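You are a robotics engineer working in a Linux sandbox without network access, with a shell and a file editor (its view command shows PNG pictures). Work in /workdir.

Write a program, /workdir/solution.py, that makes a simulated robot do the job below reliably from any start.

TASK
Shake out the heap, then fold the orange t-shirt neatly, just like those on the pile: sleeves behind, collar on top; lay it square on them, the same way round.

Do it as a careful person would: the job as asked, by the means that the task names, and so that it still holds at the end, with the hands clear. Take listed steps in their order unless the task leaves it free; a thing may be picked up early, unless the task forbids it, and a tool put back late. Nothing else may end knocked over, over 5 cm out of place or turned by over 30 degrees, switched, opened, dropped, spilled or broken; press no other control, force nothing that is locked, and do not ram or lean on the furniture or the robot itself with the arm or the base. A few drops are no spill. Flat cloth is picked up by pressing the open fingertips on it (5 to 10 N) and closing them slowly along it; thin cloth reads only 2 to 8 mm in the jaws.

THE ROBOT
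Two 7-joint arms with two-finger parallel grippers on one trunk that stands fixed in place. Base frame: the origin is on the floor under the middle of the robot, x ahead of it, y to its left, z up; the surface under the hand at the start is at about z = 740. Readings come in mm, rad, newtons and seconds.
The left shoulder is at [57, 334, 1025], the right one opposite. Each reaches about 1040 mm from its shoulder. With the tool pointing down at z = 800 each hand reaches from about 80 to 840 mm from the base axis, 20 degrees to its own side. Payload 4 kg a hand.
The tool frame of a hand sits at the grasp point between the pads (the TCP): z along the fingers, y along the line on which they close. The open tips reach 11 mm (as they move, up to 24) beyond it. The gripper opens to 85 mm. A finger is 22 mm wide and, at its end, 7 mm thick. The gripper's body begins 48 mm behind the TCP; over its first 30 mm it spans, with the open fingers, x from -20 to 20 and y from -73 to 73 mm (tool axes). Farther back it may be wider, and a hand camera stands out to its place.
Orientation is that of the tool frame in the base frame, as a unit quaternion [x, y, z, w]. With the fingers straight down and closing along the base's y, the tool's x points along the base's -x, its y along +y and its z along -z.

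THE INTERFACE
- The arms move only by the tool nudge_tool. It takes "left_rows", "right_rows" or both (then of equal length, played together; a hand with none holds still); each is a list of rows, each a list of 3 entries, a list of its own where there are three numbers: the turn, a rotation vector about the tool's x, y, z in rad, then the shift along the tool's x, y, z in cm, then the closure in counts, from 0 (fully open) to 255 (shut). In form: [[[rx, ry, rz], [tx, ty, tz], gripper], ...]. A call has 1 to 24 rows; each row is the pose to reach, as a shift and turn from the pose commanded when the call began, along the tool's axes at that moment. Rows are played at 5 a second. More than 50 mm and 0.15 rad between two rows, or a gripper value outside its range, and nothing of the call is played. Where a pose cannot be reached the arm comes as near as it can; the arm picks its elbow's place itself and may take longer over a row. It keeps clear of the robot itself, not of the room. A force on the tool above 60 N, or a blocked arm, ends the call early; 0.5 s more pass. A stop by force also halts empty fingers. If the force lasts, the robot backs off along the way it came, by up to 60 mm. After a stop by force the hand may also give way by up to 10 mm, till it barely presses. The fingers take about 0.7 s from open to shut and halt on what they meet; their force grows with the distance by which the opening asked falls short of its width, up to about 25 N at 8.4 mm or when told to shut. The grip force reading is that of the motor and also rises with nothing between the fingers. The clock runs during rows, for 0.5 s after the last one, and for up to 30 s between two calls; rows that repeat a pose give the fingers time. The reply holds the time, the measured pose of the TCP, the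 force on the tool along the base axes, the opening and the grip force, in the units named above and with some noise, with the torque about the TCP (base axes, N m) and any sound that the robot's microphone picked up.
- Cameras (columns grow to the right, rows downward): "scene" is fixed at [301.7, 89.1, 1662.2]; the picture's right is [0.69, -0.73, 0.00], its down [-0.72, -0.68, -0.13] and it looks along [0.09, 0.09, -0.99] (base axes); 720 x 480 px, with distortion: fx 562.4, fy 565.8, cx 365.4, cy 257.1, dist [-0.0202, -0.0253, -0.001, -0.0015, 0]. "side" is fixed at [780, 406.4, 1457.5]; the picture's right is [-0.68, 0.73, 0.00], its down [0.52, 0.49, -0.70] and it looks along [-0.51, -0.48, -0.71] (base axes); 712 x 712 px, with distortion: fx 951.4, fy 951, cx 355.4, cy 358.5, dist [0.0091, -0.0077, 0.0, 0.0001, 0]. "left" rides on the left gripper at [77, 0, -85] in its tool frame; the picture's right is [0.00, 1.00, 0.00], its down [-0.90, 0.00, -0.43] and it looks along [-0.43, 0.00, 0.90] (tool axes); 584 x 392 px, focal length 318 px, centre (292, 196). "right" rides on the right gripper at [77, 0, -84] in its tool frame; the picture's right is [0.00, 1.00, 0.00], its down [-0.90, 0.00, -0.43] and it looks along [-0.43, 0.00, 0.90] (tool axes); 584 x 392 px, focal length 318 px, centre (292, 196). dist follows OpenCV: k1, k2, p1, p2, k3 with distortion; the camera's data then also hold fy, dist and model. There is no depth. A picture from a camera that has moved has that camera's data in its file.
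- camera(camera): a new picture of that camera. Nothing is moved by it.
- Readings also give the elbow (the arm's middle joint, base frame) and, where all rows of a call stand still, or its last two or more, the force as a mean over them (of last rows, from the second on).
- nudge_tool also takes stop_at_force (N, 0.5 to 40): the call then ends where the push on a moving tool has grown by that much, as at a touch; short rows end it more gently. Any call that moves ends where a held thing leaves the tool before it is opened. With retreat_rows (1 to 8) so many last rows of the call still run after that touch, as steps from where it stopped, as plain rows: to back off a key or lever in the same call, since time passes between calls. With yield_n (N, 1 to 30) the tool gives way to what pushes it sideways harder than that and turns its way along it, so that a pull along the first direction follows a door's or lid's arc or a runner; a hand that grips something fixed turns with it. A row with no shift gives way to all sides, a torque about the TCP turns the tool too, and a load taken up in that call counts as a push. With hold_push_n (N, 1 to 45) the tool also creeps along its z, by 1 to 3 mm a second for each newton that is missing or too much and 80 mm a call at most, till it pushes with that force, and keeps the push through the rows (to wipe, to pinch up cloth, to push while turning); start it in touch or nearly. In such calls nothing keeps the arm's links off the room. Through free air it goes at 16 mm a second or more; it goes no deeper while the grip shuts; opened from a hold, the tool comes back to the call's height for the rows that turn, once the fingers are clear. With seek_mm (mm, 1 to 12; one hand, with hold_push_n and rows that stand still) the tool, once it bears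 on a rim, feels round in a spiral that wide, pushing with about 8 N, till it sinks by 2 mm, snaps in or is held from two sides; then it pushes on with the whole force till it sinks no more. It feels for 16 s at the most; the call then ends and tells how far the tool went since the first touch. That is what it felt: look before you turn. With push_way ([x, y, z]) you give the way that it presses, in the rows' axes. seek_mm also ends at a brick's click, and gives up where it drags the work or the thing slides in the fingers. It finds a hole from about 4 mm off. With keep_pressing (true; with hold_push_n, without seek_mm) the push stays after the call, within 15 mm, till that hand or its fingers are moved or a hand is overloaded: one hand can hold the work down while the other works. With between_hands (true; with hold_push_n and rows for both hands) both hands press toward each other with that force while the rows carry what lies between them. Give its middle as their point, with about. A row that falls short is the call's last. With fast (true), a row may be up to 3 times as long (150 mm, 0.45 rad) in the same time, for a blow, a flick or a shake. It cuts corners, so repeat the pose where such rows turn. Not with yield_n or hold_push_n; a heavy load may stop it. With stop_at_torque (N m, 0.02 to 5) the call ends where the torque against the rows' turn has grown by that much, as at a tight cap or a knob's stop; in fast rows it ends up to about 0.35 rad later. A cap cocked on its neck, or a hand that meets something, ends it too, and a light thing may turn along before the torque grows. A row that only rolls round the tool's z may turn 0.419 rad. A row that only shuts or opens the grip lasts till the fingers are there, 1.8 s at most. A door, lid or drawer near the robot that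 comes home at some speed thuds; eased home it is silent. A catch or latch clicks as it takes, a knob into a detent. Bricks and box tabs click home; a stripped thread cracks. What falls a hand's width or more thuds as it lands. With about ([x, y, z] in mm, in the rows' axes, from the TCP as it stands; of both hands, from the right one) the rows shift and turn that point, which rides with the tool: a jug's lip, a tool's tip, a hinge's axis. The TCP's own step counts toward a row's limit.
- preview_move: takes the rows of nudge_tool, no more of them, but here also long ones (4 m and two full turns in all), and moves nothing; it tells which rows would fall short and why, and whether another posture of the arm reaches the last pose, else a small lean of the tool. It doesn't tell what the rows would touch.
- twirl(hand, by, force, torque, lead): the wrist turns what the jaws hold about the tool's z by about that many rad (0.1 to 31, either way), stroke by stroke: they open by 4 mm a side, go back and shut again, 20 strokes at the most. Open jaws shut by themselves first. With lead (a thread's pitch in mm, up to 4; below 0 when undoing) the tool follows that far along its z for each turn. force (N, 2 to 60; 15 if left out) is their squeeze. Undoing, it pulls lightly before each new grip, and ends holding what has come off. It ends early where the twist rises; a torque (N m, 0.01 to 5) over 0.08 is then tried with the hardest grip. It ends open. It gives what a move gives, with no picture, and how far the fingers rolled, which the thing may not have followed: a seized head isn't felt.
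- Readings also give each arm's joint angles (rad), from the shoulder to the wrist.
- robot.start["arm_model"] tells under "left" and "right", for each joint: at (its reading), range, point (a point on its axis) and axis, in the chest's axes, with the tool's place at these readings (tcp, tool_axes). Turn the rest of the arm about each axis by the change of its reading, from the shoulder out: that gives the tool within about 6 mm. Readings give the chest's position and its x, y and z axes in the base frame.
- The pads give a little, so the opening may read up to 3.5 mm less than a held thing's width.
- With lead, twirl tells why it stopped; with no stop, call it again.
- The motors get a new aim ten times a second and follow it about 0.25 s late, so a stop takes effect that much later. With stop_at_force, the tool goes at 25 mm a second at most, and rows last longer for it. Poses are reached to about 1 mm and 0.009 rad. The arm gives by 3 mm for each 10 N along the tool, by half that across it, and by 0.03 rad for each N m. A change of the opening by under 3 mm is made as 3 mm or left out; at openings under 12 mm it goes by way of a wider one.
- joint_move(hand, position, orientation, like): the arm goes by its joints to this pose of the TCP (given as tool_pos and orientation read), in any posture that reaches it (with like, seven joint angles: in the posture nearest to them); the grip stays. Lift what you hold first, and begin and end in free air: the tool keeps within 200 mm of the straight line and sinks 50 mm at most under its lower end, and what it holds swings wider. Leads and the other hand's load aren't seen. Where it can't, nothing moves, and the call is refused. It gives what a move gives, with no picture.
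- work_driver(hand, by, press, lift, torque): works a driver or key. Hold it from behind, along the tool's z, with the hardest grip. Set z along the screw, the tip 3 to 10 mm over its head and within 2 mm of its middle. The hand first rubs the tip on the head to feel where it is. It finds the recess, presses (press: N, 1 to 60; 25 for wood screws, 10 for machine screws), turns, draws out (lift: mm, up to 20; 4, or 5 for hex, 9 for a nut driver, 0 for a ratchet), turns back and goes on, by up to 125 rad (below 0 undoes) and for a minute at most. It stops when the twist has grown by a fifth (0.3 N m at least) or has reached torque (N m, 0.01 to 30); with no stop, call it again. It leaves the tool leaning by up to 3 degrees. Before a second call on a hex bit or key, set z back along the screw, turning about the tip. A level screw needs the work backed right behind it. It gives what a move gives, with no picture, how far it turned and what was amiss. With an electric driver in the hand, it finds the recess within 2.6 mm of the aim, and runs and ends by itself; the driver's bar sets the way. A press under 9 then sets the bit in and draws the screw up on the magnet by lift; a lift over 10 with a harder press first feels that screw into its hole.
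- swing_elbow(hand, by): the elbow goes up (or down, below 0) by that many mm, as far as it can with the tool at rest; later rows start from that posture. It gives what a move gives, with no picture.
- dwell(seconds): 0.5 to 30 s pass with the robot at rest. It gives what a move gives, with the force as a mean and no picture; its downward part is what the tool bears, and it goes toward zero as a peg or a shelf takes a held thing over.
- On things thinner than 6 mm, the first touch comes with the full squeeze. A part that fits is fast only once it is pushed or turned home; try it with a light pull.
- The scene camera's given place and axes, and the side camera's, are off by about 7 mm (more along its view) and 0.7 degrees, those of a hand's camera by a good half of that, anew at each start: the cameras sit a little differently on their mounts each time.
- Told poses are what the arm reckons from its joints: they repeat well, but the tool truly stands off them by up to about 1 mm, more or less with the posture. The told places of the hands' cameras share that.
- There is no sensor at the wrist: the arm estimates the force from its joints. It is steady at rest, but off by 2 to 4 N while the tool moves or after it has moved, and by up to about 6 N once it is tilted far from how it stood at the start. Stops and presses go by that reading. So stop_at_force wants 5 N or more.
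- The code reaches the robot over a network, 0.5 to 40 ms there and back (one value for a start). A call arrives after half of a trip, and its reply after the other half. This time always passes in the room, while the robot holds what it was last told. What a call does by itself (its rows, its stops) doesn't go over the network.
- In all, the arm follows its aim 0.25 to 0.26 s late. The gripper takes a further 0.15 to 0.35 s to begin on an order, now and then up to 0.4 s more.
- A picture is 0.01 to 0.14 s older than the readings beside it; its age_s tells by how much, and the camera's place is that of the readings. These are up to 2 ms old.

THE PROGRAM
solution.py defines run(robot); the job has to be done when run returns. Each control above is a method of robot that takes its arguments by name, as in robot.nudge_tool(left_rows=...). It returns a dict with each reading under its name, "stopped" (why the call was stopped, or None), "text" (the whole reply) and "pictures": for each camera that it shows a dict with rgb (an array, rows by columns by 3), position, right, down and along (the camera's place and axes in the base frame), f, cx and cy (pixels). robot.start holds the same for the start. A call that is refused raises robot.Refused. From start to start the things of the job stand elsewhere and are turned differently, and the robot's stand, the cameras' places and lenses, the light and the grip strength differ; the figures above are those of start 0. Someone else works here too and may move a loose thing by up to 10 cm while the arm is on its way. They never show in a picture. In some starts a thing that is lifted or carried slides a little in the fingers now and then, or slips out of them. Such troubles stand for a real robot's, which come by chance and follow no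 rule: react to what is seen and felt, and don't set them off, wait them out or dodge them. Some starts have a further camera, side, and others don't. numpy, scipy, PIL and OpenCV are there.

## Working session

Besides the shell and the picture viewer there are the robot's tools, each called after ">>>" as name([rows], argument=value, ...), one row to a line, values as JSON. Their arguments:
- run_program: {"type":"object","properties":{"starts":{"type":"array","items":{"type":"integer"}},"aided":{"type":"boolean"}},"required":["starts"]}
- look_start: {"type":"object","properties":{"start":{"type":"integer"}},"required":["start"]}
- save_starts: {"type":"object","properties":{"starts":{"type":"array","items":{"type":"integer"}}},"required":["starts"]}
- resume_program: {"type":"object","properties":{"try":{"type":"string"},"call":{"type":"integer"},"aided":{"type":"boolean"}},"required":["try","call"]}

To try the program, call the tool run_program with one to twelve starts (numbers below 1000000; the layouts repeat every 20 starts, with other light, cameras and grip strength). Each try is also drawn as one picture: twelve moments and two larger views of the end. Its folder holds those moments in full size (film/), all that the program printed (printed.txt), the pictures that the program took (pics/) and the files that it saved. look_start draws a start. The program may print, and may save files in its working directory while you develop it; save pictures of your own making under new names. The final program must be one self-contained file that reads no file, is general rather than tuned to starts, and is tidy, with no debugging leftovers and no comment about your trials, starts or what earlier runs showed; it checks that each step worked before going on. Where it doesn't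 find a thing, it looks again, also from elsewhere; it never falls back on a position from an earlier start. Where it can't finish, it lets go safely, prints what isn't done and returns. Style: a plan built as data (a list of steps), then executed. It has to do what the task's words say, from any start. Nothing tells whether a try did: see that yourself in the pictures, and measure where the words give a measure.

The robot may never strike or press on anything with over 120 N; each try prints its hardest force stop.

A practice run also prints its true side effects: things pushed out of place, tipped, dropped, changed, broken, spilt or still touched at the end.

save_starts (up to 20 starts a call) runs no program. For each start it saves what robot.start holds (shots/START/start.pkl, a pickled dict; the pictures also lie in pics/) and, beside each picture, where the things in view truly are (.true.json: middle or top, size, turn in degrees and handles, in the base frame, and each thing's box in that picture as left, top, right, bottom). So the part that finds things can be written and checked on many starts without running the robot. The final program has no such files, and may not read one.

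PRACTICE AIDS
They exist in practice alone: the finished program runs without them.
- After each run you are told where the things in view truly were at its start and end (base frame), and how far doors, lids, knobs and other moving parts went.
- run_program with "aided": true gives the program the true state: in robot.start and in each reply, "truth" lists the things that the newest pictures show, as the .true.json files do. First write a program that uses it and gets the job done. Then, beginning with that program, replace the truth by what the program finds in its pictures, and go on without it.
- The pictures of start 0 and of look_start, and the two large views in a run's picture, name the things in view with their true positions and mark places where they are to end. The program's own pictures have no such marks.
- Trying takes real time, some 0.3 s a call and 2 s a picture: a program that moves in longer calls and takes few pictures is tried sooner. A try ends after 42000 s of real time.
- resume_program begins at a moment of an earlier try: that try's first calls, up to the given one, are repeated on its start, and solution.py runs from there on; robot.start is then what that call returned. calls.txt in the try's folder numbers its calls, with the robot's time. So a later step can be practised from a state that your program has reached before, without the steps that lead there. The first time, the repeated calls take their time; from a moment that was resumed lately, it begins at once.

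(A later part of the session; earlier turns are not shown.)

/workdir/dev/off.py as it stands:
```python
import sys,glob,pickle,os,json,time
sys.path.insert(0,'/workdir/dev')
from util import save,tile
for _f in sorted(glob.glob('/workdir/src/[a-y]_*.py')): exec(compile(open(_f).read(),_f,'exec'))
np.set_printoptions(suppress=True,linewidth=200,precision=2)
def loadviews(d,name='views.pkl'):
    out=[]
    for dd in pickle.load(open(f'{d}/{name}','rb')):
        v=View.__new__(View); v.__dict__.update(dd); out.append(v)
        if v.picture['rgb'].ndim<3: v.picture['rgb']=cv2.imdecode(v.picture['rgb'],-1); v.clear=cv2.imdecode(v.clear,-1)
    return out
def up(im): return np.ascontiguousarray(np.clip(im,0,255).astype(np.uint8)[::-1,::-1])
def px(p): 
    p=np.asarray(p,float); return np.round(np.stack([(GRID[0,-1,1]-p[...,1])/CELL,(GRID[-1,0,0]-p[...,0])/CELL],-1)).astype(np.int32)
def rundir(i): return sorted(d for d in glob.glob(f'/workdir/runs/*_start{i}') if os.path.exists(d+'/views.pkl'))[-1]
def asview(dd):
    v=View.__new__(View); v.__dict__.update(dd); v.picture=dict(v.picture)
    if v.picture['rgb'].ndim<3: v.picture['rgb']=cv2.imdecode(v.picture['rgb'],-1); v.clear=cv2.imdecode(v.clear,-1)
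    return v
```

```bash
cd /workdir && cat src/g_*.py src/h_*.py
```

```text
# ----------------------------------------------------------------- looking

Sight = namedtuple("Sight", "colours mask")
COLOUR_OF = {"shirt": is_orange, "pile": is_teal}
SEARCH_PLACES = [np.array(spot, float) for spot in ((550, -200), (550, 200), (450, -700), (450, 700))]


def nearest_hand(target):
    return min(HANDS, key=lambda hand: norm(target - SHOULDER[hand][:2]))


def patch_of(thing, colours, seen, least=8000):
    """The largest patch of a thing's colour, with any print on it."""
    mask = largest(morph(COLOUR_OF[thing](colours) & seen, cv2.MORPH_OPEN, 4), least)
    if mask is None or thing != "shirt":
        return mask
    hull = convex(mask)
    printed = morph(is_blue(colours) & hull, cv2.MORPH_OPEN, 8)
    return ndimage.binary_fill_holes(mask | (morph(printed, cv2.MORPH_DILATE, 14) & hull))


class Eyes:
    """Finds the shirt and the pile with the cameras, and charts the table on the way."""

    def __init__(self, arms):
        self.arms, self.chart = arms, Chart()
        self.places, self.mounts, self.sights, self.doubted = {}, {}, {}, np.zeros(2)
        self.shirt = np.zeros(GRID.shape[:2], bool)
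        self.notice([View(picture, arms, camera) for camera, picture in arms.robot.start["pictures"].items()])

    def notice(self, views):
        """Keeps the places of things that show in these views and have no place yet."""
        for thing in COLOUR_OF.keys() - self.places.keys():
            masks = [mask for view in views if (mask := patch_of(thing, *view.overhead(30))) is not None]
            if masks:
                self.places[thing] = GRID[max(masks, key=np.sum)].mean(0)

    def picture(self, camera):
        view = View(self.arms.robot.camera(camera=camera)["pictures"][camera], self.arms, camera)
        view.correct(self.mounts.get(camera, np.zeros(2)))
        return view

    def look_at(self, target, distance=620, roll=0.0):
        hand = nearest_hand(target)
        self.arms.park(OTHER[hand])
        self.arms.travel(hand, eye_pose(hand, target, distance, roll), slack=400)
        return self.picture(hand)

    def calibrate(self, thing, height):
        """Finds how the nearest camera is off on its mount: rolled both ways it must show a thing in one place."""
        target, middles, slips = self.places[thing], [], []
        for roll in (-1.1, 1.1):
            view = self.look_at(target, 560, roll)
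            colours, seen = view.overhead(height)
            mask = patch_of(thing, colours, seen)
            if mask is None or (morph(mask, cv2.MORPH_DILATE, 2) & ~seen).any():
                return
            middles.append(GRID[mask].mean(0))
            slips.append(view.slips())
        shift = np.linalg.solve(slips[0] - slips[1], middles[1] - middles[0])
        if norm(shift) < 22:
            self.mounts[nearest_hand(target)] = shift

    def search(self, thing):
        self.places.pop(thing, None)
        for spot in SEARCH_PLACES:
            self.notice([self.look_at(spot), self.picture("scene")])
            if thing in self.places:
                return
        raise Setback(f"the {thing} is nowhere to be seen")

    def find(self, thing, height=3.0, distance=620):
        """A whole view of a thing from above, pieced together from several looks if need be."""
        colours, seen, aside = np.zeros(GRID.shape[:2] + (3,), np.float32), np.zeros(GRID.shape[:2], bool), 0
        for _ in range(5):
            if thing not in self.places:
                self.search(thing)
            if nearest_hand(self.places[thing]) not in self.mounts and not seen.any():
                self.calibrate(thing, height)
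            target = self.places.pop(thing)
            view = self.look_at(target + aside, distance)
            new_colours, new_seen = view.overhead(height)
            colours, seen = np.where(new_seen[..., None], new_colours, colours), seen | new_seen
            mask = patch_of(thing, colours, seen)
            if mask is None:
                continue
            self.places[thing] = GRID[mask].mean(0)
            if thing == "shirt":
                self.shirt = mask
            self.chart.update(view, self.shirt)
            hidden = morph(mask, cv2.MORPH_DILATE, 4) & ~seen
            if hidden.any():
                aside = 0.5 * (GRID[hidden].mean(0) - self.places[thing])
            elif norm(self.places[thing] - target) < 90:
                self.sights[thing] = Sight(colours, mask), height
                return Sight(colours, mask)
        raise Setback(f"no look showed the whole {thing}")

    def check_unmoved(self, hand, reaches):
        """Makes sure that near a hand the things' edges are where they were seen; once doubted, a new look is trusted."""
        view, distance = self.picture(hand), norm(GRID - self.arms.pose(hand)[:2])
        for thing, reach in reaches.items():
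            sight, height = self.sights[thing]
            colours, seen = view.overhead(height)
            depth, play = clearance(sight.mask), 14 + height / 4
            changed = np.where(COLOUR_OF[thing](colours), depth < -play, (depth > play) & COLOUR_OF[thing](sight.colours))
            area = morph(changed & seen & (distance < reach), cv2.MORPH_OPEN, 4).sum() * CELL**2
            if area > 2200 and norm(self.doubted - self.places[thing]) > 10:
                self.doubted = self.places[thing]
                raise Setback(f"the {thing} seems to have been moved")


# ------------------------------------------------------------------ tracks

SLEEVE_LAY = [(110, 406), (10, 336), (90, 236), (200, 126), (320, 36), (370, 18), (390, 45)]
HEM_LAY = [(400, 480), (452, 436), (422, 376), (314, 246), (188, 126), (70, 36), (22, 14), (6, 42)]
LIFT_ROWS = 6
SIDE_GRIPS, CREASES, SIDE_SLACKS = (22, 340), np.array([84.0, 91.0]), (6, 12)
SHOULDER_GRIP, HALF_END = (384, 66), -3
BALANCE = -6.0


def track_in(frame, rows):
    """Rows of [along, left, height, ridge, opening, grounded, tilt] in a frame, as a track."""
    rows = np.array(rows, float)
    return np.c_[place(frame, rows[:, :2]), rows[:, 2], rows[:, 3] + frame[2], rows[:, 4:]]


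def lay_tracks(frame, half, path):
    """Two tracks, side by side, that lay hanging cloth along a path of (along, height)."""
    return [track_in(frame, [[along, side * half, height, ACROSS, 30 * ((along, height) == path[-1]), 0, 0]
                             for along, height in path]) for side in (1, -1)]


def lift_tracks(grips, frame, half, path):
    """Two tracks that pinch the cloth at two places, lift it, turn it to a frame and lay it there."""
    facing = frame[2] + wrap(bearing(grips[0] - grips[1]) - ACROSS - frame[2])
    start = np.r_[(grips[0] + grips[1]) / 2, facing, norm(grips[0] - grips[1]) / 2]
    end = np.r_[place(frame, [path[0][0], 0]), frame[2], half]
    bars = start + np.array([0, 0, 0.05, 0.3, 0.55, 0.8])[:, None] * (end - start)
    heights = path[0][1] * np.array([0, 0.004, 0.28, 0.6, 0.82, 0.95])
    return [np.vstack([np.c_[place(bars[:, :3], bars[:, 3:] * [0, side]), heights, bars[:, 2] + ACROSS,
                             38 * (heights == 0), heights < 5, np.zeros(LIFT_ROWS)], laying])
            for side, laying in zip((1, -1), lay_tracks(frame, half, path))]


def arc(frame, start, end, inward, opening, landing, brush, steps):
    """The track that rolls an edge up against a finger set down at start, turns it over to end and brushes it down."""
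    start, end, time = np.array(start, float), np.array(end, float), np.linspace(0, 1, steps + 1)[1:]
    ridge, part = inward - ACROSS, 0.25 * (1 - np.cos(np.pi * time)) + 0.5 * time
    heights = 2 + landing * time + 0.41 * norm(end - start) * np.sin(np.pi * time)
    return track_in(frame, [[*(start - opening / 2 * heading(inward)), -1, ridge, opening, 1, 0.07],
                            [*start, 1.5, ridge, 0, 1, 0.07]]
                    + [[*(start + p * (end - start)), h, ridge, 0, 0, -0.35 * p] for p, h in zip(part, heights)]
                    + [[*(end + brush * heading(inward)), 36, ridge, 22, 0, -0.35]])


def side_tracks(frame, side, edges=(BODY_HALF, 200), creases=CREASES, steps=8):
    """The tracks at hem and sleeve that fold a side over, so that it creases this far from the middle."""
    return [arc(frame, (along, side * (out - 28)), (along, side * (2 * crease - out + 28 + slack)),
                -side * ACROSS, 38, landing, 24, steps)
            for along, out, crease, slack, landing in zip(SIDE_GRIPS, edges, creases, SIDE_SLACKS, (8, 12))]


def corner_track(frame, side, grip):
    """The track that brings a hem corner, which has stayed behind, after the rest of its side."""
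    end = np.array([SIDE_GRIPS[0], side * (2 * CREASES[0] - BODY_HALF + 21 + SIDE_SLACKS[0])])
    return arc(frame, grip, end, bearing(end - grip), 38, 8, 24, 8)


def half_tracks(frame, start=0.0, end=0.0, steps=10):
    """The tracks that bring the shoulders down on the hem, their middle going from start to end across."""
    along, out = SHOULDER_GRIP
    return [arc(frame, (along, start + side * out), (HALF_END, end + side * out), np.pi, 44, 16, 38, steps)
            for side in (1, -1)]


def push_track(frames, along, height, ridge):
    """The track of open fingers that press on a place of the cloth and slide it through these frames."""
    frames = np.vstack([frames, frames[-1]])
    rows = np.tile([0, 0, height, 0, 76, 1, 0.0], (len(frames), 1))
    rows[:, :2], rows[:, 3] = place(frames, (along, 0)), frames[:, 2] + ridge
    rows[-1, 2], rows[-1, 4] = 50, OPEN
    return rows


def draw_track(packet, pile, side, half):
    """The track that scoops up the near edge of a packet on one side of the pile, and draws it up and across."""
    bite, end = 46, -side * (half - 26)
    scoop = track_in(np.r_[packet[:2], pile[2] + wrap(packet[2] - pile[2])],
                     [[BALANCE, side * (bite - 29 - half), -2, 0, 58, 1, 0.2 * side],
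                      [BALANCE, side * (bite - half), -1, 0, 0, 1, 0.5 * side]])
    heights = [40, 85, 115, 146, 150, 148, 132, 102, 70]
    lefts = np.r_[side * (FOLDED_HALF + 60), np.delete(np.linspace(side * (FOLDED_HALF + 20), end, 9), 2)]
    alongs = np.interp(range(len(heights)), [0, 3], [local(pile, scoop[1])[0], BALANCE + 3])
    return np.vstack([scoop, track_in(pile, [[*row, 0, 0, 0, 0] for row in zip(alongs, lefts, heights)]
                                      + [[alongs[-1], end - side * 18, 92, 0, 30, 0, 0]])])


# ---------------------------------------------------------- a place to work

FOOTPRINT = both_sides(np.array([(0, 0), (0, 80), (0, 160), (85, 160), (170, 160), (260, 170), (300, 190),
                                 (350, 190), (400, 120), (430, 50), (210, 0), (330, 60), (100, 60)], float))
HEM_LANDING = np.array([(140, 130), (85, 180), (60, 0), (60, -150), (145, -195)], float)
SHAKEN = np.array([(95, 150), (85, 0), (95, -172), (240, 160), (240, -160), (370, 195), (370, -195)], float)
STRIP = both_sides(stroke((0, 0), (0, 85), (400, 85), (430, 50), (420, 0))[::4])
EASY, AWKWARD = 1.6, 3.5


def best_frames(frames, costs, parts, count, found=()):
    """The cheapest few frames with their costs; the costly parts are added only while a frame can still win."""
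    found = list(found)
    for cost, frame in sorted(zip(costs, frames), key=cost_of):
        bound = found[count - 1][0] if len(found) >= count else NO_WAY
        for part in parts:
            cost += part(frame) if cost < bound else 0
        if cost < bound:
            bisect.insort(found, (cost, frame), key=cost_of)
    return found


def room_cost(frames, outline, chart):
    """Grows where an outline comes near other things or the table's edge, or lies beyond an arm's reach."""
    room = sample(chart.room, place(frames[:, None], outline)).min(-1)
    ends = place(frames[:, None], [(0, 0), (400, 0)])
    far = np.maximum(*(norm(ends - SHOULDER[hand][:2]).max(-1) for hand in HANDS))
    return (np.maximum(30 - room, 0) / 20)**2 + NO_WAY * ((room < -10) | (far > 1100))


def side_cost(frame, side, chart):
    return sum(give_to_one(track, 4, chart)[0] for track in side_tracks(frame, side, steps=2))


def half_cost(frame, chart, steps=3):
    collar_room = sample(chart.to_things, place(frame, [(-45, -70), (-45, 0), (-45, 70)])).min()
    return share_out(half_tracks(frame, steps=steps), 4, chart)[0] + (max(25 - collar_room, 0) / 15)**2


def lift_options(grips, places, order, half, path, chart):
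    """The costs, jobs and frames of lifting the cloth at two grips and laying it in each of these places."""
    options = [(*share_out(lift_tracks(grips, frame, half, path), 0.4, chart, [order]), frame, cost)
               for cost, frame in places]
    return [(lifting + cost, job, frame) for lifting, job, frame, cost in options if job]


def work_places(chart, order, pile):
    """Frames in which the hands, in this order, can lay the shirt and then fold it, the best first."""
    parts = [lambda frame: share_out(lay_tracks(frame, 145, HEM_LAY), 0, chart, [order])[0],
             lambda frame: min(half_cost(frame, chart), AWKWARD + 5),
             lambda frame: side_cost(frame, 1, chart),
             lambda frame: side_cost(frame, -1, chart)]

    def search(frames, found):
        turning = 0.5 * wrap(frames[:, 2] + np.pi - pile[2])**2 / np.pi
        return best_frames(frames, room_cost(frames, FOOTPRINT, chart) + turning, parts, 6, found)

    found = search(lattice(np.arange(0, 1000, 40), np.arange(-1000, 1000, 40), np.arange(-15, 15) * np.pi / 15), [])
    for _, frame in found[:3]:
        found = search(frame + lattice([-14, 0, 14], [-14, 0, 14], [-0.07, 0, 0.07]), found)
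    return found


def shaking_options(tips, places, chart):
    """The best way to lay a shirt by its sleeves near these places, so that its hem comes to lie clear of things."""
    def lifting(frame):
        return share_out(lift_tracks(tips, frame, 192, SLEEVE_LAY), 0.4, chart, [HANDS])[0]

    shifts = lattice(np.arange(-60, 91, 30), np.arange(-75, 76, 25))
    frames = np.vstack([np.c_[place(frame, shifts), np.full(len(shifts), frame[2])] for _, frame in places])
    hem_room = sample(chart.to_things, place(frames[:, None], HEM_LANDING)).min(-1)
    costs = (np.add.outer([0.7 * cost for cost, _ in places], norm(shifts) / 50).ravel()
             + room_cost(frames, SHAKEN, chart) + (np.maximum(50 - hem_room, 0) / 20)**2)
    return lift_options(tips, best_frames(frames, costs, [lifting], 1)[:1], HANDS, 192, SLEEVE_LAY, chart)


def strip_places(chart, frame):
    """Frames near its present one in which the strip is easier to fold in half, the best first."""
    moves = lattice(np.arange(-200, 201, 20), np.arange(-200, 201, 20), np.arange(-4, 5) * 0.1)
    middles = np.r_[place(frame, (215, 0)), frame[2]] + moves
    frames = np.c_[place(middles, (-215, 0)), middles[:, 2]]
    costs = room_cost(frames, STRIP, chart) + norm(moves * [1, 1, 250]) / 150
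    return best_frames(frames, costs, [lambda frame: half_cost(frame, chart)], 4)


def sweeps(start, goal):
    """Smooth ways, bent to either side, of sliding a frame to a goal."""
    time = np.linspace(0, 1, 13)[:, None]
    aside = heading(bearing(goal[:2] - start[:2]) + ACROSS)
    straight = start + time * np.r_[goal[:2] - start[:2], wrap(goal[2] - start[2])]
    return [straight + np.r_[aside * bend, 0] * np.sin(np.pi * time) for bend in range(-300, 301, 30)]


def sweep_cost(frames, chart):
    """Grows with the length of a way, and where a packet on it nears things or hangs over the table's edge."""
    rim = place(frames[1:, None], FOLDED[::4])
    crowding = np.maximum(25 - sample(chart.to_things, rim).min(-1), 0) / 12
    overhang = np.maximum(-5 - sample(chart.room, rim).min(-1), 0) / 25
    return norm(np.diff(frames[:, :2], axis=0)).sum() / 300 + (crowding**2 + overhang**2).max()
```

```bash
cd /workdir && cat src/i_*.py src/j_*.py
```

```text
# ------------------------------------------------------------------- steps

BESIDE, HEM_MISFIT = 288.0, 6.5
SURVEY = [(-120, 260), (220, 200), (220, -250), (-120, -330)]


class Folder:
    """The looks and actions of the job. A look raises Untidy if the shirt does not lie as it should by then."""

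    def __init__(self, robot):
        self.arms = Arms(robot)
        self.eyes = Eyes(self.arms)
        self.chart = self.eyes.chart
        self.pile = self.frame = self.last_held = None
        self.places, self.open_sides, self.creases = {}, [], []
        self.doubled = False
        self.leeway = -2.0

    def see_pile(self):
        frame, misfit = find_pile(*self.eyes.find("pile", PILE_HEIGHT - 10, 450))
        if misfit > 6:
            raise Setback("the pile does not look like folded shirts")
        self.pile = frame

    def see_shirt(self):
        return self.eyes.find("shirt")

    def see_heap(self):
        return self.eyes.find("shirt", distance=520)

    def see_flat(self):
        sight = self.eyes.find("shirt", 5)
        self.frame, misfit, self.open_sides = find_shirt(sight.mask, self.frame, self.creases)
        if misfit > 8 + self.leeway / 2 or print_of(*sight) is not None:
            raise Untidy("the shirt does not lie flat on its face")
        return sight

    def see_strip(self):
        sight = self.see_flat()
        self.judge(strip_flaws(sight.mask, self.frame))
        return sight

    def see_packet(self, height=12):
        sight = self.eyes.find("shirt", height, 450)
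        self.frame = find_packet(*sight)
        return sight

    def see_neat_packet(self):
        sight = self.see_packet()
        self.judge(packet_flaws(*sight, self.frame))
        return sight

    def see_pile_and_packet(self):
        self.see_pile()
        return self.see_packet()

    def see_result(self):
        sight = self.see_packet(PILE_HEIGHT + 12)
        cells, corner = local(self.pile, GRID[sight.mask]), np.array([FOLDED_LENGTH / 2, FOLDED_HALF])
        off = np.abs([cells.max(0) - corner, cells.min(0) + corner]).max()
        self.judge(packet_flaws(*sight, self.frame) | {"does not lie square on the pile": off - 25}, most=0)
        return sight

    def judge(self, flaws, most=np.inf):
        flaw = max(flaws, key=flaws.get)
        if flaws[flaw] > min(self.leeway, most):
            raise Untidy(f"the shirt {flaw}")

    def work_places(self, order=HANDS):
        if order not in self.places:
            self.places[order] = work_places(self.chart, order, self.pile)
        return self.places[order]

    @contextmanager
    def holding(self, job, **reaches):
        """Pinches the cloth at the starts of a job's tracks, unless things near by have moved; lets go afterwards."""
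        approach(self.arms, job)
        for hand in job:
            self.eyes.check_unmoved(hand, reaches)
        pinch(self.arms, job)
        try:
            yield
        except Setback:
            put_down(self.arms, job)
            raise
        let_go(self.arms, poses_of(job, -1))

    def turn_over(self, job):
        with self.holding(job, shirt=150):
            carry(self.arms, job)

    def hang_and_lay(self, options, reach=150, width=None):
        """Lifts the cloth in the best of these ways, perhaps draws it taut, shakes it and lays it out."""
        job, frame = cheapest(options, "lift the shirt")
        with self.holding(job, shirt=reach):
            self.frame, self.eyes.places["shirt"] = frame, place(frame, (235, 0))
            self.creases, self.doubled = [], False
            self.last_held = np.array([track[-2, :2] for track, _ in job.values()])
            try:
                carry(self.arms, job, slice(2, LIFT_ROWS + 1))
                if width:
                    stretch(self.arms, job, LIFT_ROWS, width)
                shake(self.arms, job, LIFT_ROWS, frame[2])
                carry(self.arms, job, slice(LIFT_ROWS + 1, -1))
            except Setback as setback:
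                raise Untidy(setback) from None

    def push(self, job):
        approach(self.arms, job)
        press(self.arms, job)
        carry(self.arms, job, slice(1, -1))
        let_go(self.arms, poses_of(job, -1))

    def survey(self, sight):
        """Charts the free table around the heap and finds the pile."""
        heap = GRID[sight.mask].mean(0)
        self.frame = np.r_[heap, bearing(heap)]
        for spot in place(self.frame, SURVEY):
            view = self.eyes.look_at(np.maximum(spot, [250, -np.inf]))
            self.chart.update(view, sight.mask)
            self.eyes.notice([view])
        self.see_pile()

    def shake_out(self, sight):
        """Hangs the shirt up by its sleeves, shakes it and draws it out over the table, face down and hem last."""
        if self.last_held is None:
            return self.shake_heap(sight)
        for _ in range(6):
            hem, misfit = find_hem(sight.mask)
            if misfit < HEM_MISFIT and not self.doubled:
                grips = end_grips(sight.mask, facing_back(hem, SHIRT_LENGTH))
                if options := self.airings(grips if print_of(*sight) is None else grips[::-1]):
                    return self.hang_and_lay(options, reach=70, width=400)
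            self.untangle(sight)
            sight = self.see_shirt()
        raise Untidy("the shirt did not come open")

    def shake_heap(self, sight):
        """Lifts the heap by its two farthest tips."""
        tips = sorted(farthest_tips(sight.mask), key=lambda tip: norm(tip - SHOULDER["left"][:2])
                      - norm(tip - SHOULDER["right"][:2]))
        self.hang_and_lay(shaking_options(tips, self.work_places(), self.chart)
                          or shaking_options(tips[::-1], self.work_places(), self.chart), reach=45)

    def airings(self, grips, extra=0.0):
        """The ways to hang the shirt from two grips and lay it on a work place, best with them at the collar's end."""
        half = min(norm(grips[0] - grips[1]), 400) / 2
        backward = [(extra + 0.3 * cost, facing_back(frame, 440)) for cost, frame in self.work_places()[:4]]
        forward = [(cost + 2, facing_back(frame, 440)) for cost, frame in backward]
        return (lift_options(grips, backward, HANDS[::-1], half, HEM_LAY, self.chart)
                + lift_options(grips, forward, HANDS, half, HEM_LAY, self.chart))

    def untangle(self, sight):
        """Airs a folded or tangled shirt by two neighbouring corners, far apart and not those last held."""
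        corners, options = [tip_of(sight.mask, corner, 30) for corner in corners_of(sight.mask, 4)], []
        for pair in zip(corners, corners[1:] + corners[:1]):
            width = min(norm(pair[0] - pair[1]), 400)
            extra = 4 * sum(norm(self.last_held - grip).min() < 90 for grip in pair) - width / 40
            if width > 140 and not self.doubled:
                options += self.airings(pair, extra) + self.airings(pair[::-1], extra)
        if options:
            self.hang_and_lay(options, reach=70, width=400)
        else:
            self.gather(sight)

    def gather(self, sight):
        """Picks the shirt up by one end with one hand, even off the pile, and lays it where both hands reach it."""
        cells = GRID[morph(sight.mask, cv2.MORPH_ERODE, 16)]
        on_pile = (np.abs(local(self.pile, cells)) < (95, 55)).all(-1)
        along, left = local(self.frame, cells).T
        best = (along - 0.5 * np.abs(left) + 1000 * (on_pile | (sample(self.chart.room, cells) > 25))).argmax()
        grips, options = place([*cells[best], self.frame[2]], [(0, -1), (0, 1)]), []
        for cost, frame in self.work_places()[:4]:
            for way in (frame, facing_back(frame, 440)):
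                track = lift_tracks(grips, way, 0, HEM_LAY)[0]
                track[:3, 2] += PILE_HEIGHT * on_pile[best]
                lifting, job = give_to_one(track, 2, self.chart)
                options.append((lifting + 0.3 * cost, job, way))
        self.hang_and_lay(options, reach=45)

    def spread(self, sight):
        """Lifts the shirt by the corners of its hem, shakes it and lays it flat."""
        hem, misfit = find_hem(sight.mask)
        if misfit > HEM_MISFIT or print_of(*sight) is not None:
            raise Untidy("the shirt does not lie on its face with its hem open")
        for order in (HANDS, HANDS[::-1]):
            if options := lift_options(end_grips(sight.mask, hem), self.work_places(order), order, 145, HEM_LAY, self.chart):
                return self.hang_and_lay(options)
        raise Untidy("the corners of the hem cannot be had")

    def fold_side(self, sight):
        """Folds a side and its sleeve over the back; the second side is made to match the first."""
        if not self.open_sides:
            return
        side, creases = max(self.open_sides, key=lambda side: side_cost(self.frame, side, self.chart)), CREASES
        if len(self.open_sides) == 1:
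            along = np.arange(30, 361, 15.0)
            out = edge(sight.mask, self.frame, along, -side)
            self.creases = [np.c_[along, -side * out]]
            first = np.polyval(np.polyfit(along, out, 1), SIDE_GRIPS) - CREASES
            creases = CREASES + np.clip(0.5 * first.mean() - first, -8, 8)
        edges = np.clip(edge(sight.mask, self.frame, SIDE_GRIPS, side), (145, 175), (165, 215))
        tracks = side_tracks(self.frame, side, edges, creases)
        cost, job = share_out(tracks, 4, self.chart)
        if cost > EASY:
            job, = cheapest([give_to_one(tracks[1], 4, self.chart)], "fold a sleeve in")
        self.turn_over(job)

    def fold_corner(self, sight):
        """Brings in a corner of the hem that did not follow its side."""
        for side in {1, -1} - set(self.open_sides):
            corner = end_corner(sight.mask, self.frame, side, 0.5)
            if side * local(self.frame, corner)[1] > CREASES[0] + 30:
                track = corner_track(self.frame, side, local(self.frame, tip_of(sight.mask, corner, 50)))
                return self.turn_over(*cheapest([give_to_one(track, 4, self.chart)], "fold a corner in"))

    def make_room(self, sight):
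        """Slides the strip to where both hands can fold it in half, if it does not lie there."""
        staying = half_cost(self.frame, self.chart, 10)
        options = []
        for cost, goal in strip_places(self.chart, self.frame) if staying > AWKWARD else ():
            way = np.linspace(self.frame, goal, 5)
            both, job = share_out([push_track(way, along, 1.5, 0) for along in (90, 340)], 0, self.chart)
            options.append((cost + 0.2 * both, job, goal))
            one, job = give_to_one(push_track(way, 215, 1.5, ACROSS), 1, self.chart)
            options.append((cost + 0.2 * one + 2, job, goal))
        if options := [option for option in options if option[1] and option[0] < staying - 1]:
            job, goal = cheapest(options, "slide the shirt")
            self.push(job)
            self.frame, self.eyes.places["shirt"] = goal, place(goal, (215, 0))

    def fold_in_half(self, sight):
        """Takes the strip by its shoulders and lays them on the hem."""
        start, end = strip_axis(sight.mask, self.frame, (350, 50))
        job, = cheapest([share_out(half_tracks(self.frame, start, end), 4, self.chart)], "fold the shirt in half")
        self.turn_over(job)
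        self.frame, self.doubled = facing_back(self.frame, 70), True
        self.eyes.places["shirt"] = self.frame[:2]

    def line_up(self, sight):
        """Slides the folded shirt beside the pile and turns it the same way round."""
        self.see_pile()
        for lenience in (1, 1, 1.2, 1.5, 2):
            along, left = local(self.pile, self.frame)
            off = np.abs([along, abs(left) - BESIDE, wrap(self.frame[2] - self.pile[2])])
            if (off < lenience * np.array([22, 20, 0.1])).all():
                return
            goals = [np.r_[place(self.pile, (0, side * BESIDE)), self.pile[2]] for side in (1, -1)]
            ways = sorted(((sweep_cost(way, self.chart), way) for goal in goals for way in sweeps(self.frame, goal)),
                          key=cost_of)
            options = []
            for way_cost, way in ways[:5]:
                for dropped in (0, 4, 7, 9):
                    cost, job = give_to_one(push_track(way[:len(way) - dropped], 0, 4, ACROSS), 4, self.chart)
                    options.append((cost + way_cost + 0.5 * dropped, job, way[-1 - dropped]))
            job, goal = cheapest(options, "slide the folded shirt")
            self.push(job)
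            self.eyes.places["shirt"] = goal[:2]
            self.see_packet()
        raise Setback("the folded shirt did not come to lie beside the pile")

    def lay_on_pile(self, sight):
        """Pinches the folded shirt's near edge and draws it up onto the pile."""
        along, left = local(self.pile, self.frame)
        if abs(along) > 50 or abs(abs(left) - BESIDE) > 45:
            self.line_up(sight)
            sight = self.see_packet()
        side = np.sign(local(self.pile, self.frame)[1])
        half = np.median(edge(sight.mask, self.frame, BALANCE + np.arange(-20, 21, 10), -side))
        job, = cheapest([give_to_one(draw_track(self.frame, self.pile, side, half), 50, self.chart)], "reach the pile")
        with self.holding(job, shirt=150, pile=250):
            carry(self.arms, job)
        self.frame, self.eyes.places["shirt"] = self.pile, self.pile[:2]

    def stand_back(self, sight=None):
        withdraw(self.arms)
        for hand in sorted(HANDS, key=lambda hand: self.arms.miss(hand, parked(hand))):
            self.arms.park(hand)


# ---------------------------------------------------------------- the plan
# Each step begins with a look, which also checks the step before it.

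Step = namedtuple("Step", "name look act")
PLAN = [
    Step("find the heap, the pile and room to work", Folder.see_shirt, Folder.survey),
    Step("shake out the heap", Folder.see_heap, Folder.shake_out),
    Step("lay the shirt flat on its face", Folder.see_shirt, Folder.spread),
    Step("fold the first sleeve behind", Folder.see_flat, Folder.fold_side),
    Step("straighten that side", Folder.see_flat, Folder.fold_corner),
    Step("fold the second sleeve behind", Folder.see_flat, Folder.fold_side),
    Step("straighten that side too", Folder.see_flat, Folder.fold_corner),
    Step("bring the shirt within reach of both hands", Folder.see_strip, Folder.make_room),
    Step("fold it in half, collar on top", Folder.see_strip, Folder.fold_in_half),
    Step("turn it the same way round as the pile", Folder.see_neat_packet, Folder.line_up),
    Step("lay it on the pile", Folder.see_pile_and_packet, Folder.lay_on_pile),
    Step("see that it lies neat and square, and stand back", Folder.see_result, Folder.stand_back),
]
FRESH_START = [step.act for step in PLAN].index(Folder.shake_out)
TRIES_PER_STEP, ROUNDS = 3, 7


def execute(plan, folder):
    """Goes through the steps, trying one again or starting afresh when it must. Returns those not done."""
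    index, tries, rounds = 0, 1, 1
    while index < len(plan):
        step = plan[index]
        try:
            step.act(folder, step.look(folder))
            index, tries = index + 1, 1
        except (Setback, ValueError) as setback:
            print(f"While about to {step.name}: {setback}")
            withdraw(folder.arms)
            if tries < TRIES_PER_STEP and not isinstance(setback, Untidy):
                tries += 1
            elif rounds < ROUNDS and index > 0:
                index, tries, rounds = FRESH_START, 1, rounds + 1
                folder.leeway += 1.5
            else:
                break
    return plan[index:]


def run(robot):
    folder = Folder(robot)
    if left_over := execute(PLAN, folder):
        print("Not done:", "; ".join(step.name for step in left_over))
        with suppress(Setback):
            folder.stand_back()
    else:
        print("The orange t-shirt lies folded on the pile.")
```

```bash
cd /workdir && ls dev && cat dev/mk.sh dev/mkl.sh dev/lab.py dev/z1.py dev/b.sh dev/pk.py dev/sh.py; ls src
```

```text
b.sh
brief.py
charts.py
dbg.py
dbg_old.py
e1.py
e10.py
e11.py
e12.py
e13.py
e14.py
e15.py
e16.py
e17.py
e2.py
e3.py
e4.py
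e5.py
e6.py
e7.py
e8.py
e9.py
ed.py
finals.py
g1.py
g2.py
g3.py
h1.py
h2.py
h3.py
h4.py
h5.py
h6.py
kin.py
lab.py
lax.py
lay20.py
layouts.py
lib0.py
lib1.py
lib1b.py
mk.sh
mkl.sh
none.py
off.py
p0.py
p1.py
p2.py
p3.py
p4.py
p5.py
p6.py
pk.py
room.py
s1.py
seq.py
sh.py
shots.py
show.py
sights.py
stages.py
strips.py
t1.py
t2.py
t3.py
top.py
util.py
v1.py
v2.py
v3.py
x1.py
x2.py
x3.py
x4.py
x5.py
x6.py
x7.py
x8.py
y1.py
z1.py
#!/bin/sh
cd /workdir; cat src/[a-y]_*.py dev/dbg.py dev/$1.py > solution.py; python -c "import ast;ast.parse(open('solution.py').read())"
#!/bin/sh
cd /workdir; cat src/[a-y]_*.py dev/dbg.py dev/lab.py dev/$1.py > solution.py; python -c "import ast;ast.parse(open('solution.py').read())"

import os,glob,re
def restore(robot,run,tag,i=0):
    F=Folder.__new__(Folder); F.arms=A=Arms(robot)
    for h in HANDS:
        w=float(A.read(h,'width')); A.opening[h]=0.0 if w<14 else min(w,OPEN)
    E=F.eyes=Eyes.__new__(Eyes); E.arms=A; F.chart=E.chart=Chart(); E.chart.update=lambda *a:None
    F.chart.room,F.chart.to_things,F.pile,_=pickle.load(open(f'/workdir/runs/{run}/state.pkl','rb'))
    vs=pickle.load(open(f'/workdir/runs/{run}/views2.pkl','rb')); E.mounts={}
    for v in vs:
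        if v['camera'] in HANDS: v['off']=tool_axes(v['tip']).T@(v['picture']['position']-tcp_of(v['tip']))
    for h in HANDS:
        w=[v for v in vs if v['camera']==h]; d=tool_axes(w[-1]['tip'])@(w[-1]['off']-w[0]['off']); E.mounts[h]=np.array([d@w[-1]['picture']['right'],d@w[-1]['picture']['down']])
    dd=[v for v in vs if v['tag']==tag and v['look'] and v['look']!='see_pile'][i]
    v=View.__new__(View); v.__dict__.update(dd); v.picture['rgb']=cv2.imdecode(v.picture['rgb'],-1); v.clear=cv2.imdecode(v.clear,-1)
    col,seen=v.overhead(5); sight=Sight(col,patch_of('shirt',col,seen)); F.frame,F.pile=v.frame,v.pile
    E.places={'pile':F.pile[:2],'shirt':GRID[sight.mask].mean(0)}; E.shirt=sight.mask; E.sights={}; E.check_unmoved=lambda *a:None
    F.places={}; F.open_sides=[]; F.creases=[]; F.doubled=False; F.leeway=-2; F.last_held=np.zeros((1,2)); _F[:]=[F]
    return F,sight
_shots=[]
def shot(arms,cam,tag='',at=None,half=170):
    p=arms.robot.camera(camera=cam)['pictures'][cam]; im=p['rgb']
    if at is not None:
        p={k:np.asarray(v) for k,v in p.items()}; c=project(p,np.array(at,float)); r=half*p['f']/((at-p['position'])@p['along'])
        im=cv2.warpAffine(im,np.array([[150/r,0,150-c[0]*150/r],[0,150/r,150-c[1]*150/r]]),(300,300),flags=cv2.INTER_CUBIC)
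    im=np.ascontiguousarray(im[...,::-1]); cv2.putText(im,tag,(5,20),0,0.6,(0,0,255),2)
    cv2.imwrite(f'shot{len(_shots):02d}.png',im); _shots.append(im); show(arms,tag)
def watch_pose(eye,target):
    d=np.array(target,float)-eye; way=bearing(d); lean=np.arctan2(norm(d[:2]),-d[2])+CAMERA_TILT
    pose=np.r_[eye,way,lean*heading(way),OPEN]; pose[:3]+=tool_axes(pose)@(UP*tip_length(OPEN)-CAMERA_ON_TOOL); return pose
def steps(F,*idx):
    for i in idx: PLAN[i].act(F,PLAN[i].look(F))
def start_no(robot):
    c=np.array(robot.start['chest position']); 
    return None
_judge=lambda *a,**k: None
def hshot(A,t):
    for h in HANDS: shot(A,h,h[0]+' '+t,A.pose(h)[:3],95)
def _run(robot):
    F,sight=restore(robot,'034_start82','fold_in_half'); A=F.arms
    start, end = strip_axis(sight.mask, F.frame, (350, 50))
    job,=cheapest([share_out(half_tracks(F.frame, start, end), 4, F.chart)], "fold")
    approach(A,job); press(A,job); hshot(A,'pressed')
    P=poses_of(job,slice(2))
    for p in (0.35,0.7,1): A.move({h:[o+p*(s-o)]*3 for h,(o,s) in P.items()}); hshot(A,str(p))
    carry(A,job,slice(2,3)); hshot(A,'row2'); carry(A,job,slice(3,5)); hshot(A,'row4')
python dev/brief.py $1 | sed 's/the shirt //g; s/does not lie flat on its face/notflat/g; s/: it found no way there; nothing moved//g; s/|corner m[0-9.]* |/|/g; s/make_room/room/; s/stand_back/end/; s/Not done:.*/NOTDONE/' | cut -c1-${2:-800}
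exec(open('/workdir/dev/sights.py').read().split("if __name__")[0])
# usage: pk.py runs starts|all tags : a column per start, a row per tag (tag:n for the n-th look), in the found frame
cols=[]; N=int(os.environ.get('N',270))
for n in sys.argv[1].split(','):
  for d in runs(n):
    s=d.split('start')[-1]
    if sys.argv[2]!='all' and s not in sys.argv[2].split(','): continue
    vs=pickle.load(open(d+'/views2.pkl','rb')); ims=[]
    for tag in sys.argv[3].split(','):
        tag,i=(tag+':0').split(':')[:2]; w=[v for v in vs if v['tag']==tag and v['look'] and v['look']!='see_pile']
        try: v=asview(w[int(i)])
        except IndexError: ims.append(np.zeros((N,N,3),np.uint8)); continue
        if v.look=='see_packet': h=66 if tag=='stand_back' else 12; half=165; f=v.pile if h>60 else v.frame
        else: h=5; half=250 if v.look=='see_flat' else 330; f=np.r_[place(v.frame,(215,0)),v.frame[2]]
        im=np.ascontiguousarray(draw(v,f,half,2*half/N,h)[:N,:N]); k=N/2/half
        if h>60: cv2.rectangle(im,(int(N/2-94.5*k),int(N/2-114*k)),(int(N/2+94.5*k),int(N/2+114*k)),(0,0,255),1)
        cv2.putText(im,s,(3,18),0,0.6,(255,0,0),2); ims.append(im)
    cols.append(np.vstack(ims))
save('/workdir/view/a.png',tile(cols,int(sys.argv[4]) if len(sys.argv)>4 else len(cols)))
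import sys,glob,cv2; sys.path.insert(0,'/workdir/dev')
from util import tile
ds=sorted(glob.glob('/workdir/runs/[0-9]*'))[-int(sys.argv[2]) if len(sys.argv)>2 else -1:]; print(ds)
cv2.imwrite('/workdir/view/a.png',tile([cv2.imread(f) for d in ds for f in sorted(glob.glob(d+'/shot*.png'))],int(sys.argv[1])))
a_geo.py
b_arms.py
c_see.py
d_plan.py
e_do.py
f_shape.py
g_eyes.py
h_tracks.py
i_steps.py
j_run.py
```

```bash
cd /workdir && cat dev/sights.py dev/h2.py; cat runs/036_start82/printed.txt | head -30; cat dev/dbg.py dev/lax.py
```

```text
exec(open('/workdir/dev/off.py').read())
def patch(f,half,res):
    k=np.arange(half,-half,-res); return place(f,np.stack(np.meshgrid(k,k,indexing='ij'),-1))
def runs(n): return sorted(glob.glob(f'/workdir/runs/{int(n):03d}_start*'),key=lambda d:int(d.split('start')[-1]))
def wide(v): return v.camera in HANDS and v.picture['position'][2]>1100
def draw(v,f,half=290,res=1.6,h=3):
    col,seen=v.overhead(h,patch(f,half,res)); col[~seen]*=0.5
    return np.ascontiguousarray(np.clip(col,0,255).astype(np.uint8))
if __name__=='__main__':
    ims=[]
    for d in runs(sys.argv[1]):
        vs=loadviews(d,'views2.pkl')
        for tag in sys.argv[2].split(','):
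            w=[v for v in vs if v.tag==tag and wide(v)]
            if not w: ims.append(np.zeros((363,363,3),np.uint8)); continue
            v=w[-1]; k=v.truth or [u.truth for u in vs if u.truth][-1]; H=np.array(k['own_corners'])[:2,:2]
            f=np.r_[k['centre'][:2],bearing(H[1]-H[0])-np.pi/2]; im=draw(v,f)
            cv2.putText(im,d.split('start')[-1]+' '+tag,(3,18),0,0.6,(255,0,0),2); ims.append(im)
    save('/workdir/view/a.png',tile(ims,int(sys.argv[3]) if len(sys.argv)>3 else 6))
exec(open('/workdir/dev/sights.py').read().split("if __name__")[0])
r=lambda x:round(float(x),1)
D={}
for d in sorted(glob.glob('/workdir/runs/0*_start*')):
    if os.path.exists(d+'/state.pkl') and os.path.exists(d+'/views2.pkl') and int(d.split('/')[-1][:3])>=26 and 'shake_out' in open(d+'/log.txt').read(): D[int(d.split('start')[-1])%20]=d
for i in map(int,sys.argv[1:]):
    d=D[i]; st=pickle.load(open(d+'/state.pkl','rb')); ch=Chart(); ch.room,ch.to_things=st[:2]; t=time.time()
    v=[v for v in loadviews(d,'views2.pkl') if v.tag=='shake_out'][0]; m=patch_of('shirt',*v.overhead())
    tips=sorted(farthest_tips(m),key=lambda tip: norm(tip - SHOULDER["left"][:2]) - norm(tip - SHOULDER["right"][:2]))
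    W=work_places(ch,HANDS,st[2]); t1=time.time()-t
    P=W; O=shaking_options(tips,W,ch)
    if not O: print(i,'no option',len(W),len(P)); continue
    c,job,f=min(O,key=lambda o:o[0]); w=W[0][1]
    H=lift_options(place(f,[(107,131),(108,-161)]),W,HANDS,145,HEM_LAY,ch)
    print(i,f'{t1:.0f}+{time.time()-t-t1:.0f}s W',r(W[0][0]),w,'sides',[r(share_out(side_tracks(w,s),4,ch)[0]) for s in (1,-1)],'half',r(half_cost(w,ch)),'shake',r(c),local(w,f).round(),r(f[2]-w[2]),len(O),'hemroom',sample(ch.to_things,place(f,HEM_LANDING)).min().round(),'room',sample(ch.room,place(f,SHAKEN)).min().round(),'hemlift',H and r(min(o[0] for o in H)-W[0][0]))
    st=staging(job,140); print('   ',[(st[h]-poses_of(job,0)[h])[:2].round() for h in job], len(W))


import time, pickle
_log=open('log.txt','w'); _t=[time.time()]
def print(*a): _log.write(' '.join(map(str,a))+'\n'); _log.flush()
np.set_printoptions(suppress=True,linewidth=200,precision=2)
def show(arms,tag=''):
    l=arms.reading; t=time.time(); d=t-_t[0]; _t[0]=t
    print(f'[{d:3.0f}]',tag,'t',l['time_s'],*[f"{h[0]} p{np.round(arms.pose(h)[:3]).astype(int)} F{l[h+'_ft_force']} w{l[h+'_width']}" for h in HANDS])
def shirt_truth(rep):
    t=rep.get('truth')
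    if isinstance(t,dict): t=t.get('things',t)
    for k in t or []:
        if 'orange' in k['name']: return k
_views=[]; _tag=['']; _F=[]
def _picture(self,camera):
    rep=self.arms.robot.camera(camera=camera); v=View(rep['pictures'][camera],self.arms,camera); v.correct(self.mounts.get(camera,np.zeros(2)))
    v.truth=shirt_truth(rep); v.tag=_tag[0]; v.camera=camera; v.tip=self.arms.pose(camera) if camera in HANDS else None; v.look=None; _views.append(v.__dict__); return v
Eyes.picture=_picture
_move=Arms.move
def _logged(self,paths,fast=False,**k):
    r=_move(self,paths,fast,**k); m={h:round(self.miss(h,np.atleast_2d(p)[-1])) for h,p in paths.items()}
    if r or max(m.values())>14: print('   !move',r and r.split(';')[0],m,'fast' if fast or k else '',*[self.read(h,'joint angles') for h in paths])
    return r
Arms.move=_logged
def _traced(name):
    f=globals()[name]
    def g(arms,*a,**k):
        try: return f(arms,*a,**k)
        finally: show(arms,name)
    globals()[name]=g
for _n in ('approach','press','pinch','carry','shake','let_go','stretch','put_down'): _traced(_n)
_approach=approach
def approach(arms,job):
    print('JOB',*[f"{h[0]} {t[0,:2].round()} {s} lean {norm(follow(h,t[1],*s[:3])[4:6]):.2f}>{norm(follow(h,t[-2],*s[:3])[4:6]):.2f}" for h,(t,s) in job.items()]); _approach(arms,job)
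_cheapest=cheapest
def cheapest(options,purpose):
    r=_cheapest(options,purpose); print('cost',round(min(o[0] for o in options if o[1]),1),purpose,*r[1:]); return r
_find_shirt=find_shirt
def find_shirt(m,*g):
    r=_find_shirt(m,*g); a=np.array([20,60,100,160,220,280,330,370]); print('flat',r[0],r[1],r[2],'L',edge(m,r[0],a,1),'R',edge(m,r[0],a,-1)); return r
_find_hem=find_hem
def find_hem(m):
    r=_find_hem(m); print('NOTE hem',round(float(r[1]),1)); return r
_judge=Folder.judge
def _judged(self,flaws,**k):
    print('NOTE',str([int(round(v)) for v in flaws.values()]).replace(' ',''))
    if len(flaws)>5: print('on pile',local(self.pile,self.frame).round(),round(np.degrees(wrap(self.frame[2]-self.pile[2])),1))
    _judge(self,flaws,**k)
Folder.judge=_judged
def _noted(name):
    f=getattr(Folder,name)
    def g(self,*a,**k):
        if name.startswith('see'):
            try: return f(self,*a,**k)
            finally: _views[-1].update(look=name,frame=None if self.frame is None else self.frame.copy(),pile=self.pile)
        print('NOTE',name); return f(self,*a,**k)
    g.__name__=name; setattr(Folder,name,g)
for _n in ('untangle','gather','see_shirt','see_flat','see_packet','see_pile'): _noted(_n)
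def _step(s):
    def look(F):
        _F[:]=[F]; _tag[0]=s.act.__name__; print('==',_tag[0]); return getattr(F,s.look.__name__)()
    return Step(s.name,look,s.act)
PLAN=[_step(s) for s in PLAN]
_run=run
def run(robot):
    try: _run(robot)
    finally:
        F=_F[0]; pickle.dump((F.chart.room,F.chart.to_things,F.pile,F.frame),open('state.pkl','wb'))
        for v in _views: v['picture']=dict(v['picture'],rgb=cv2.imencode('.png',v['picture']['rgb'])[1]); v['clear']=cv2.imencode('.png',v['clear'])[1]
        pickle.dump(_views,open('views2.pkl','wb'))

ROUNDS=1
_judge=lambda *a,**k: None
```

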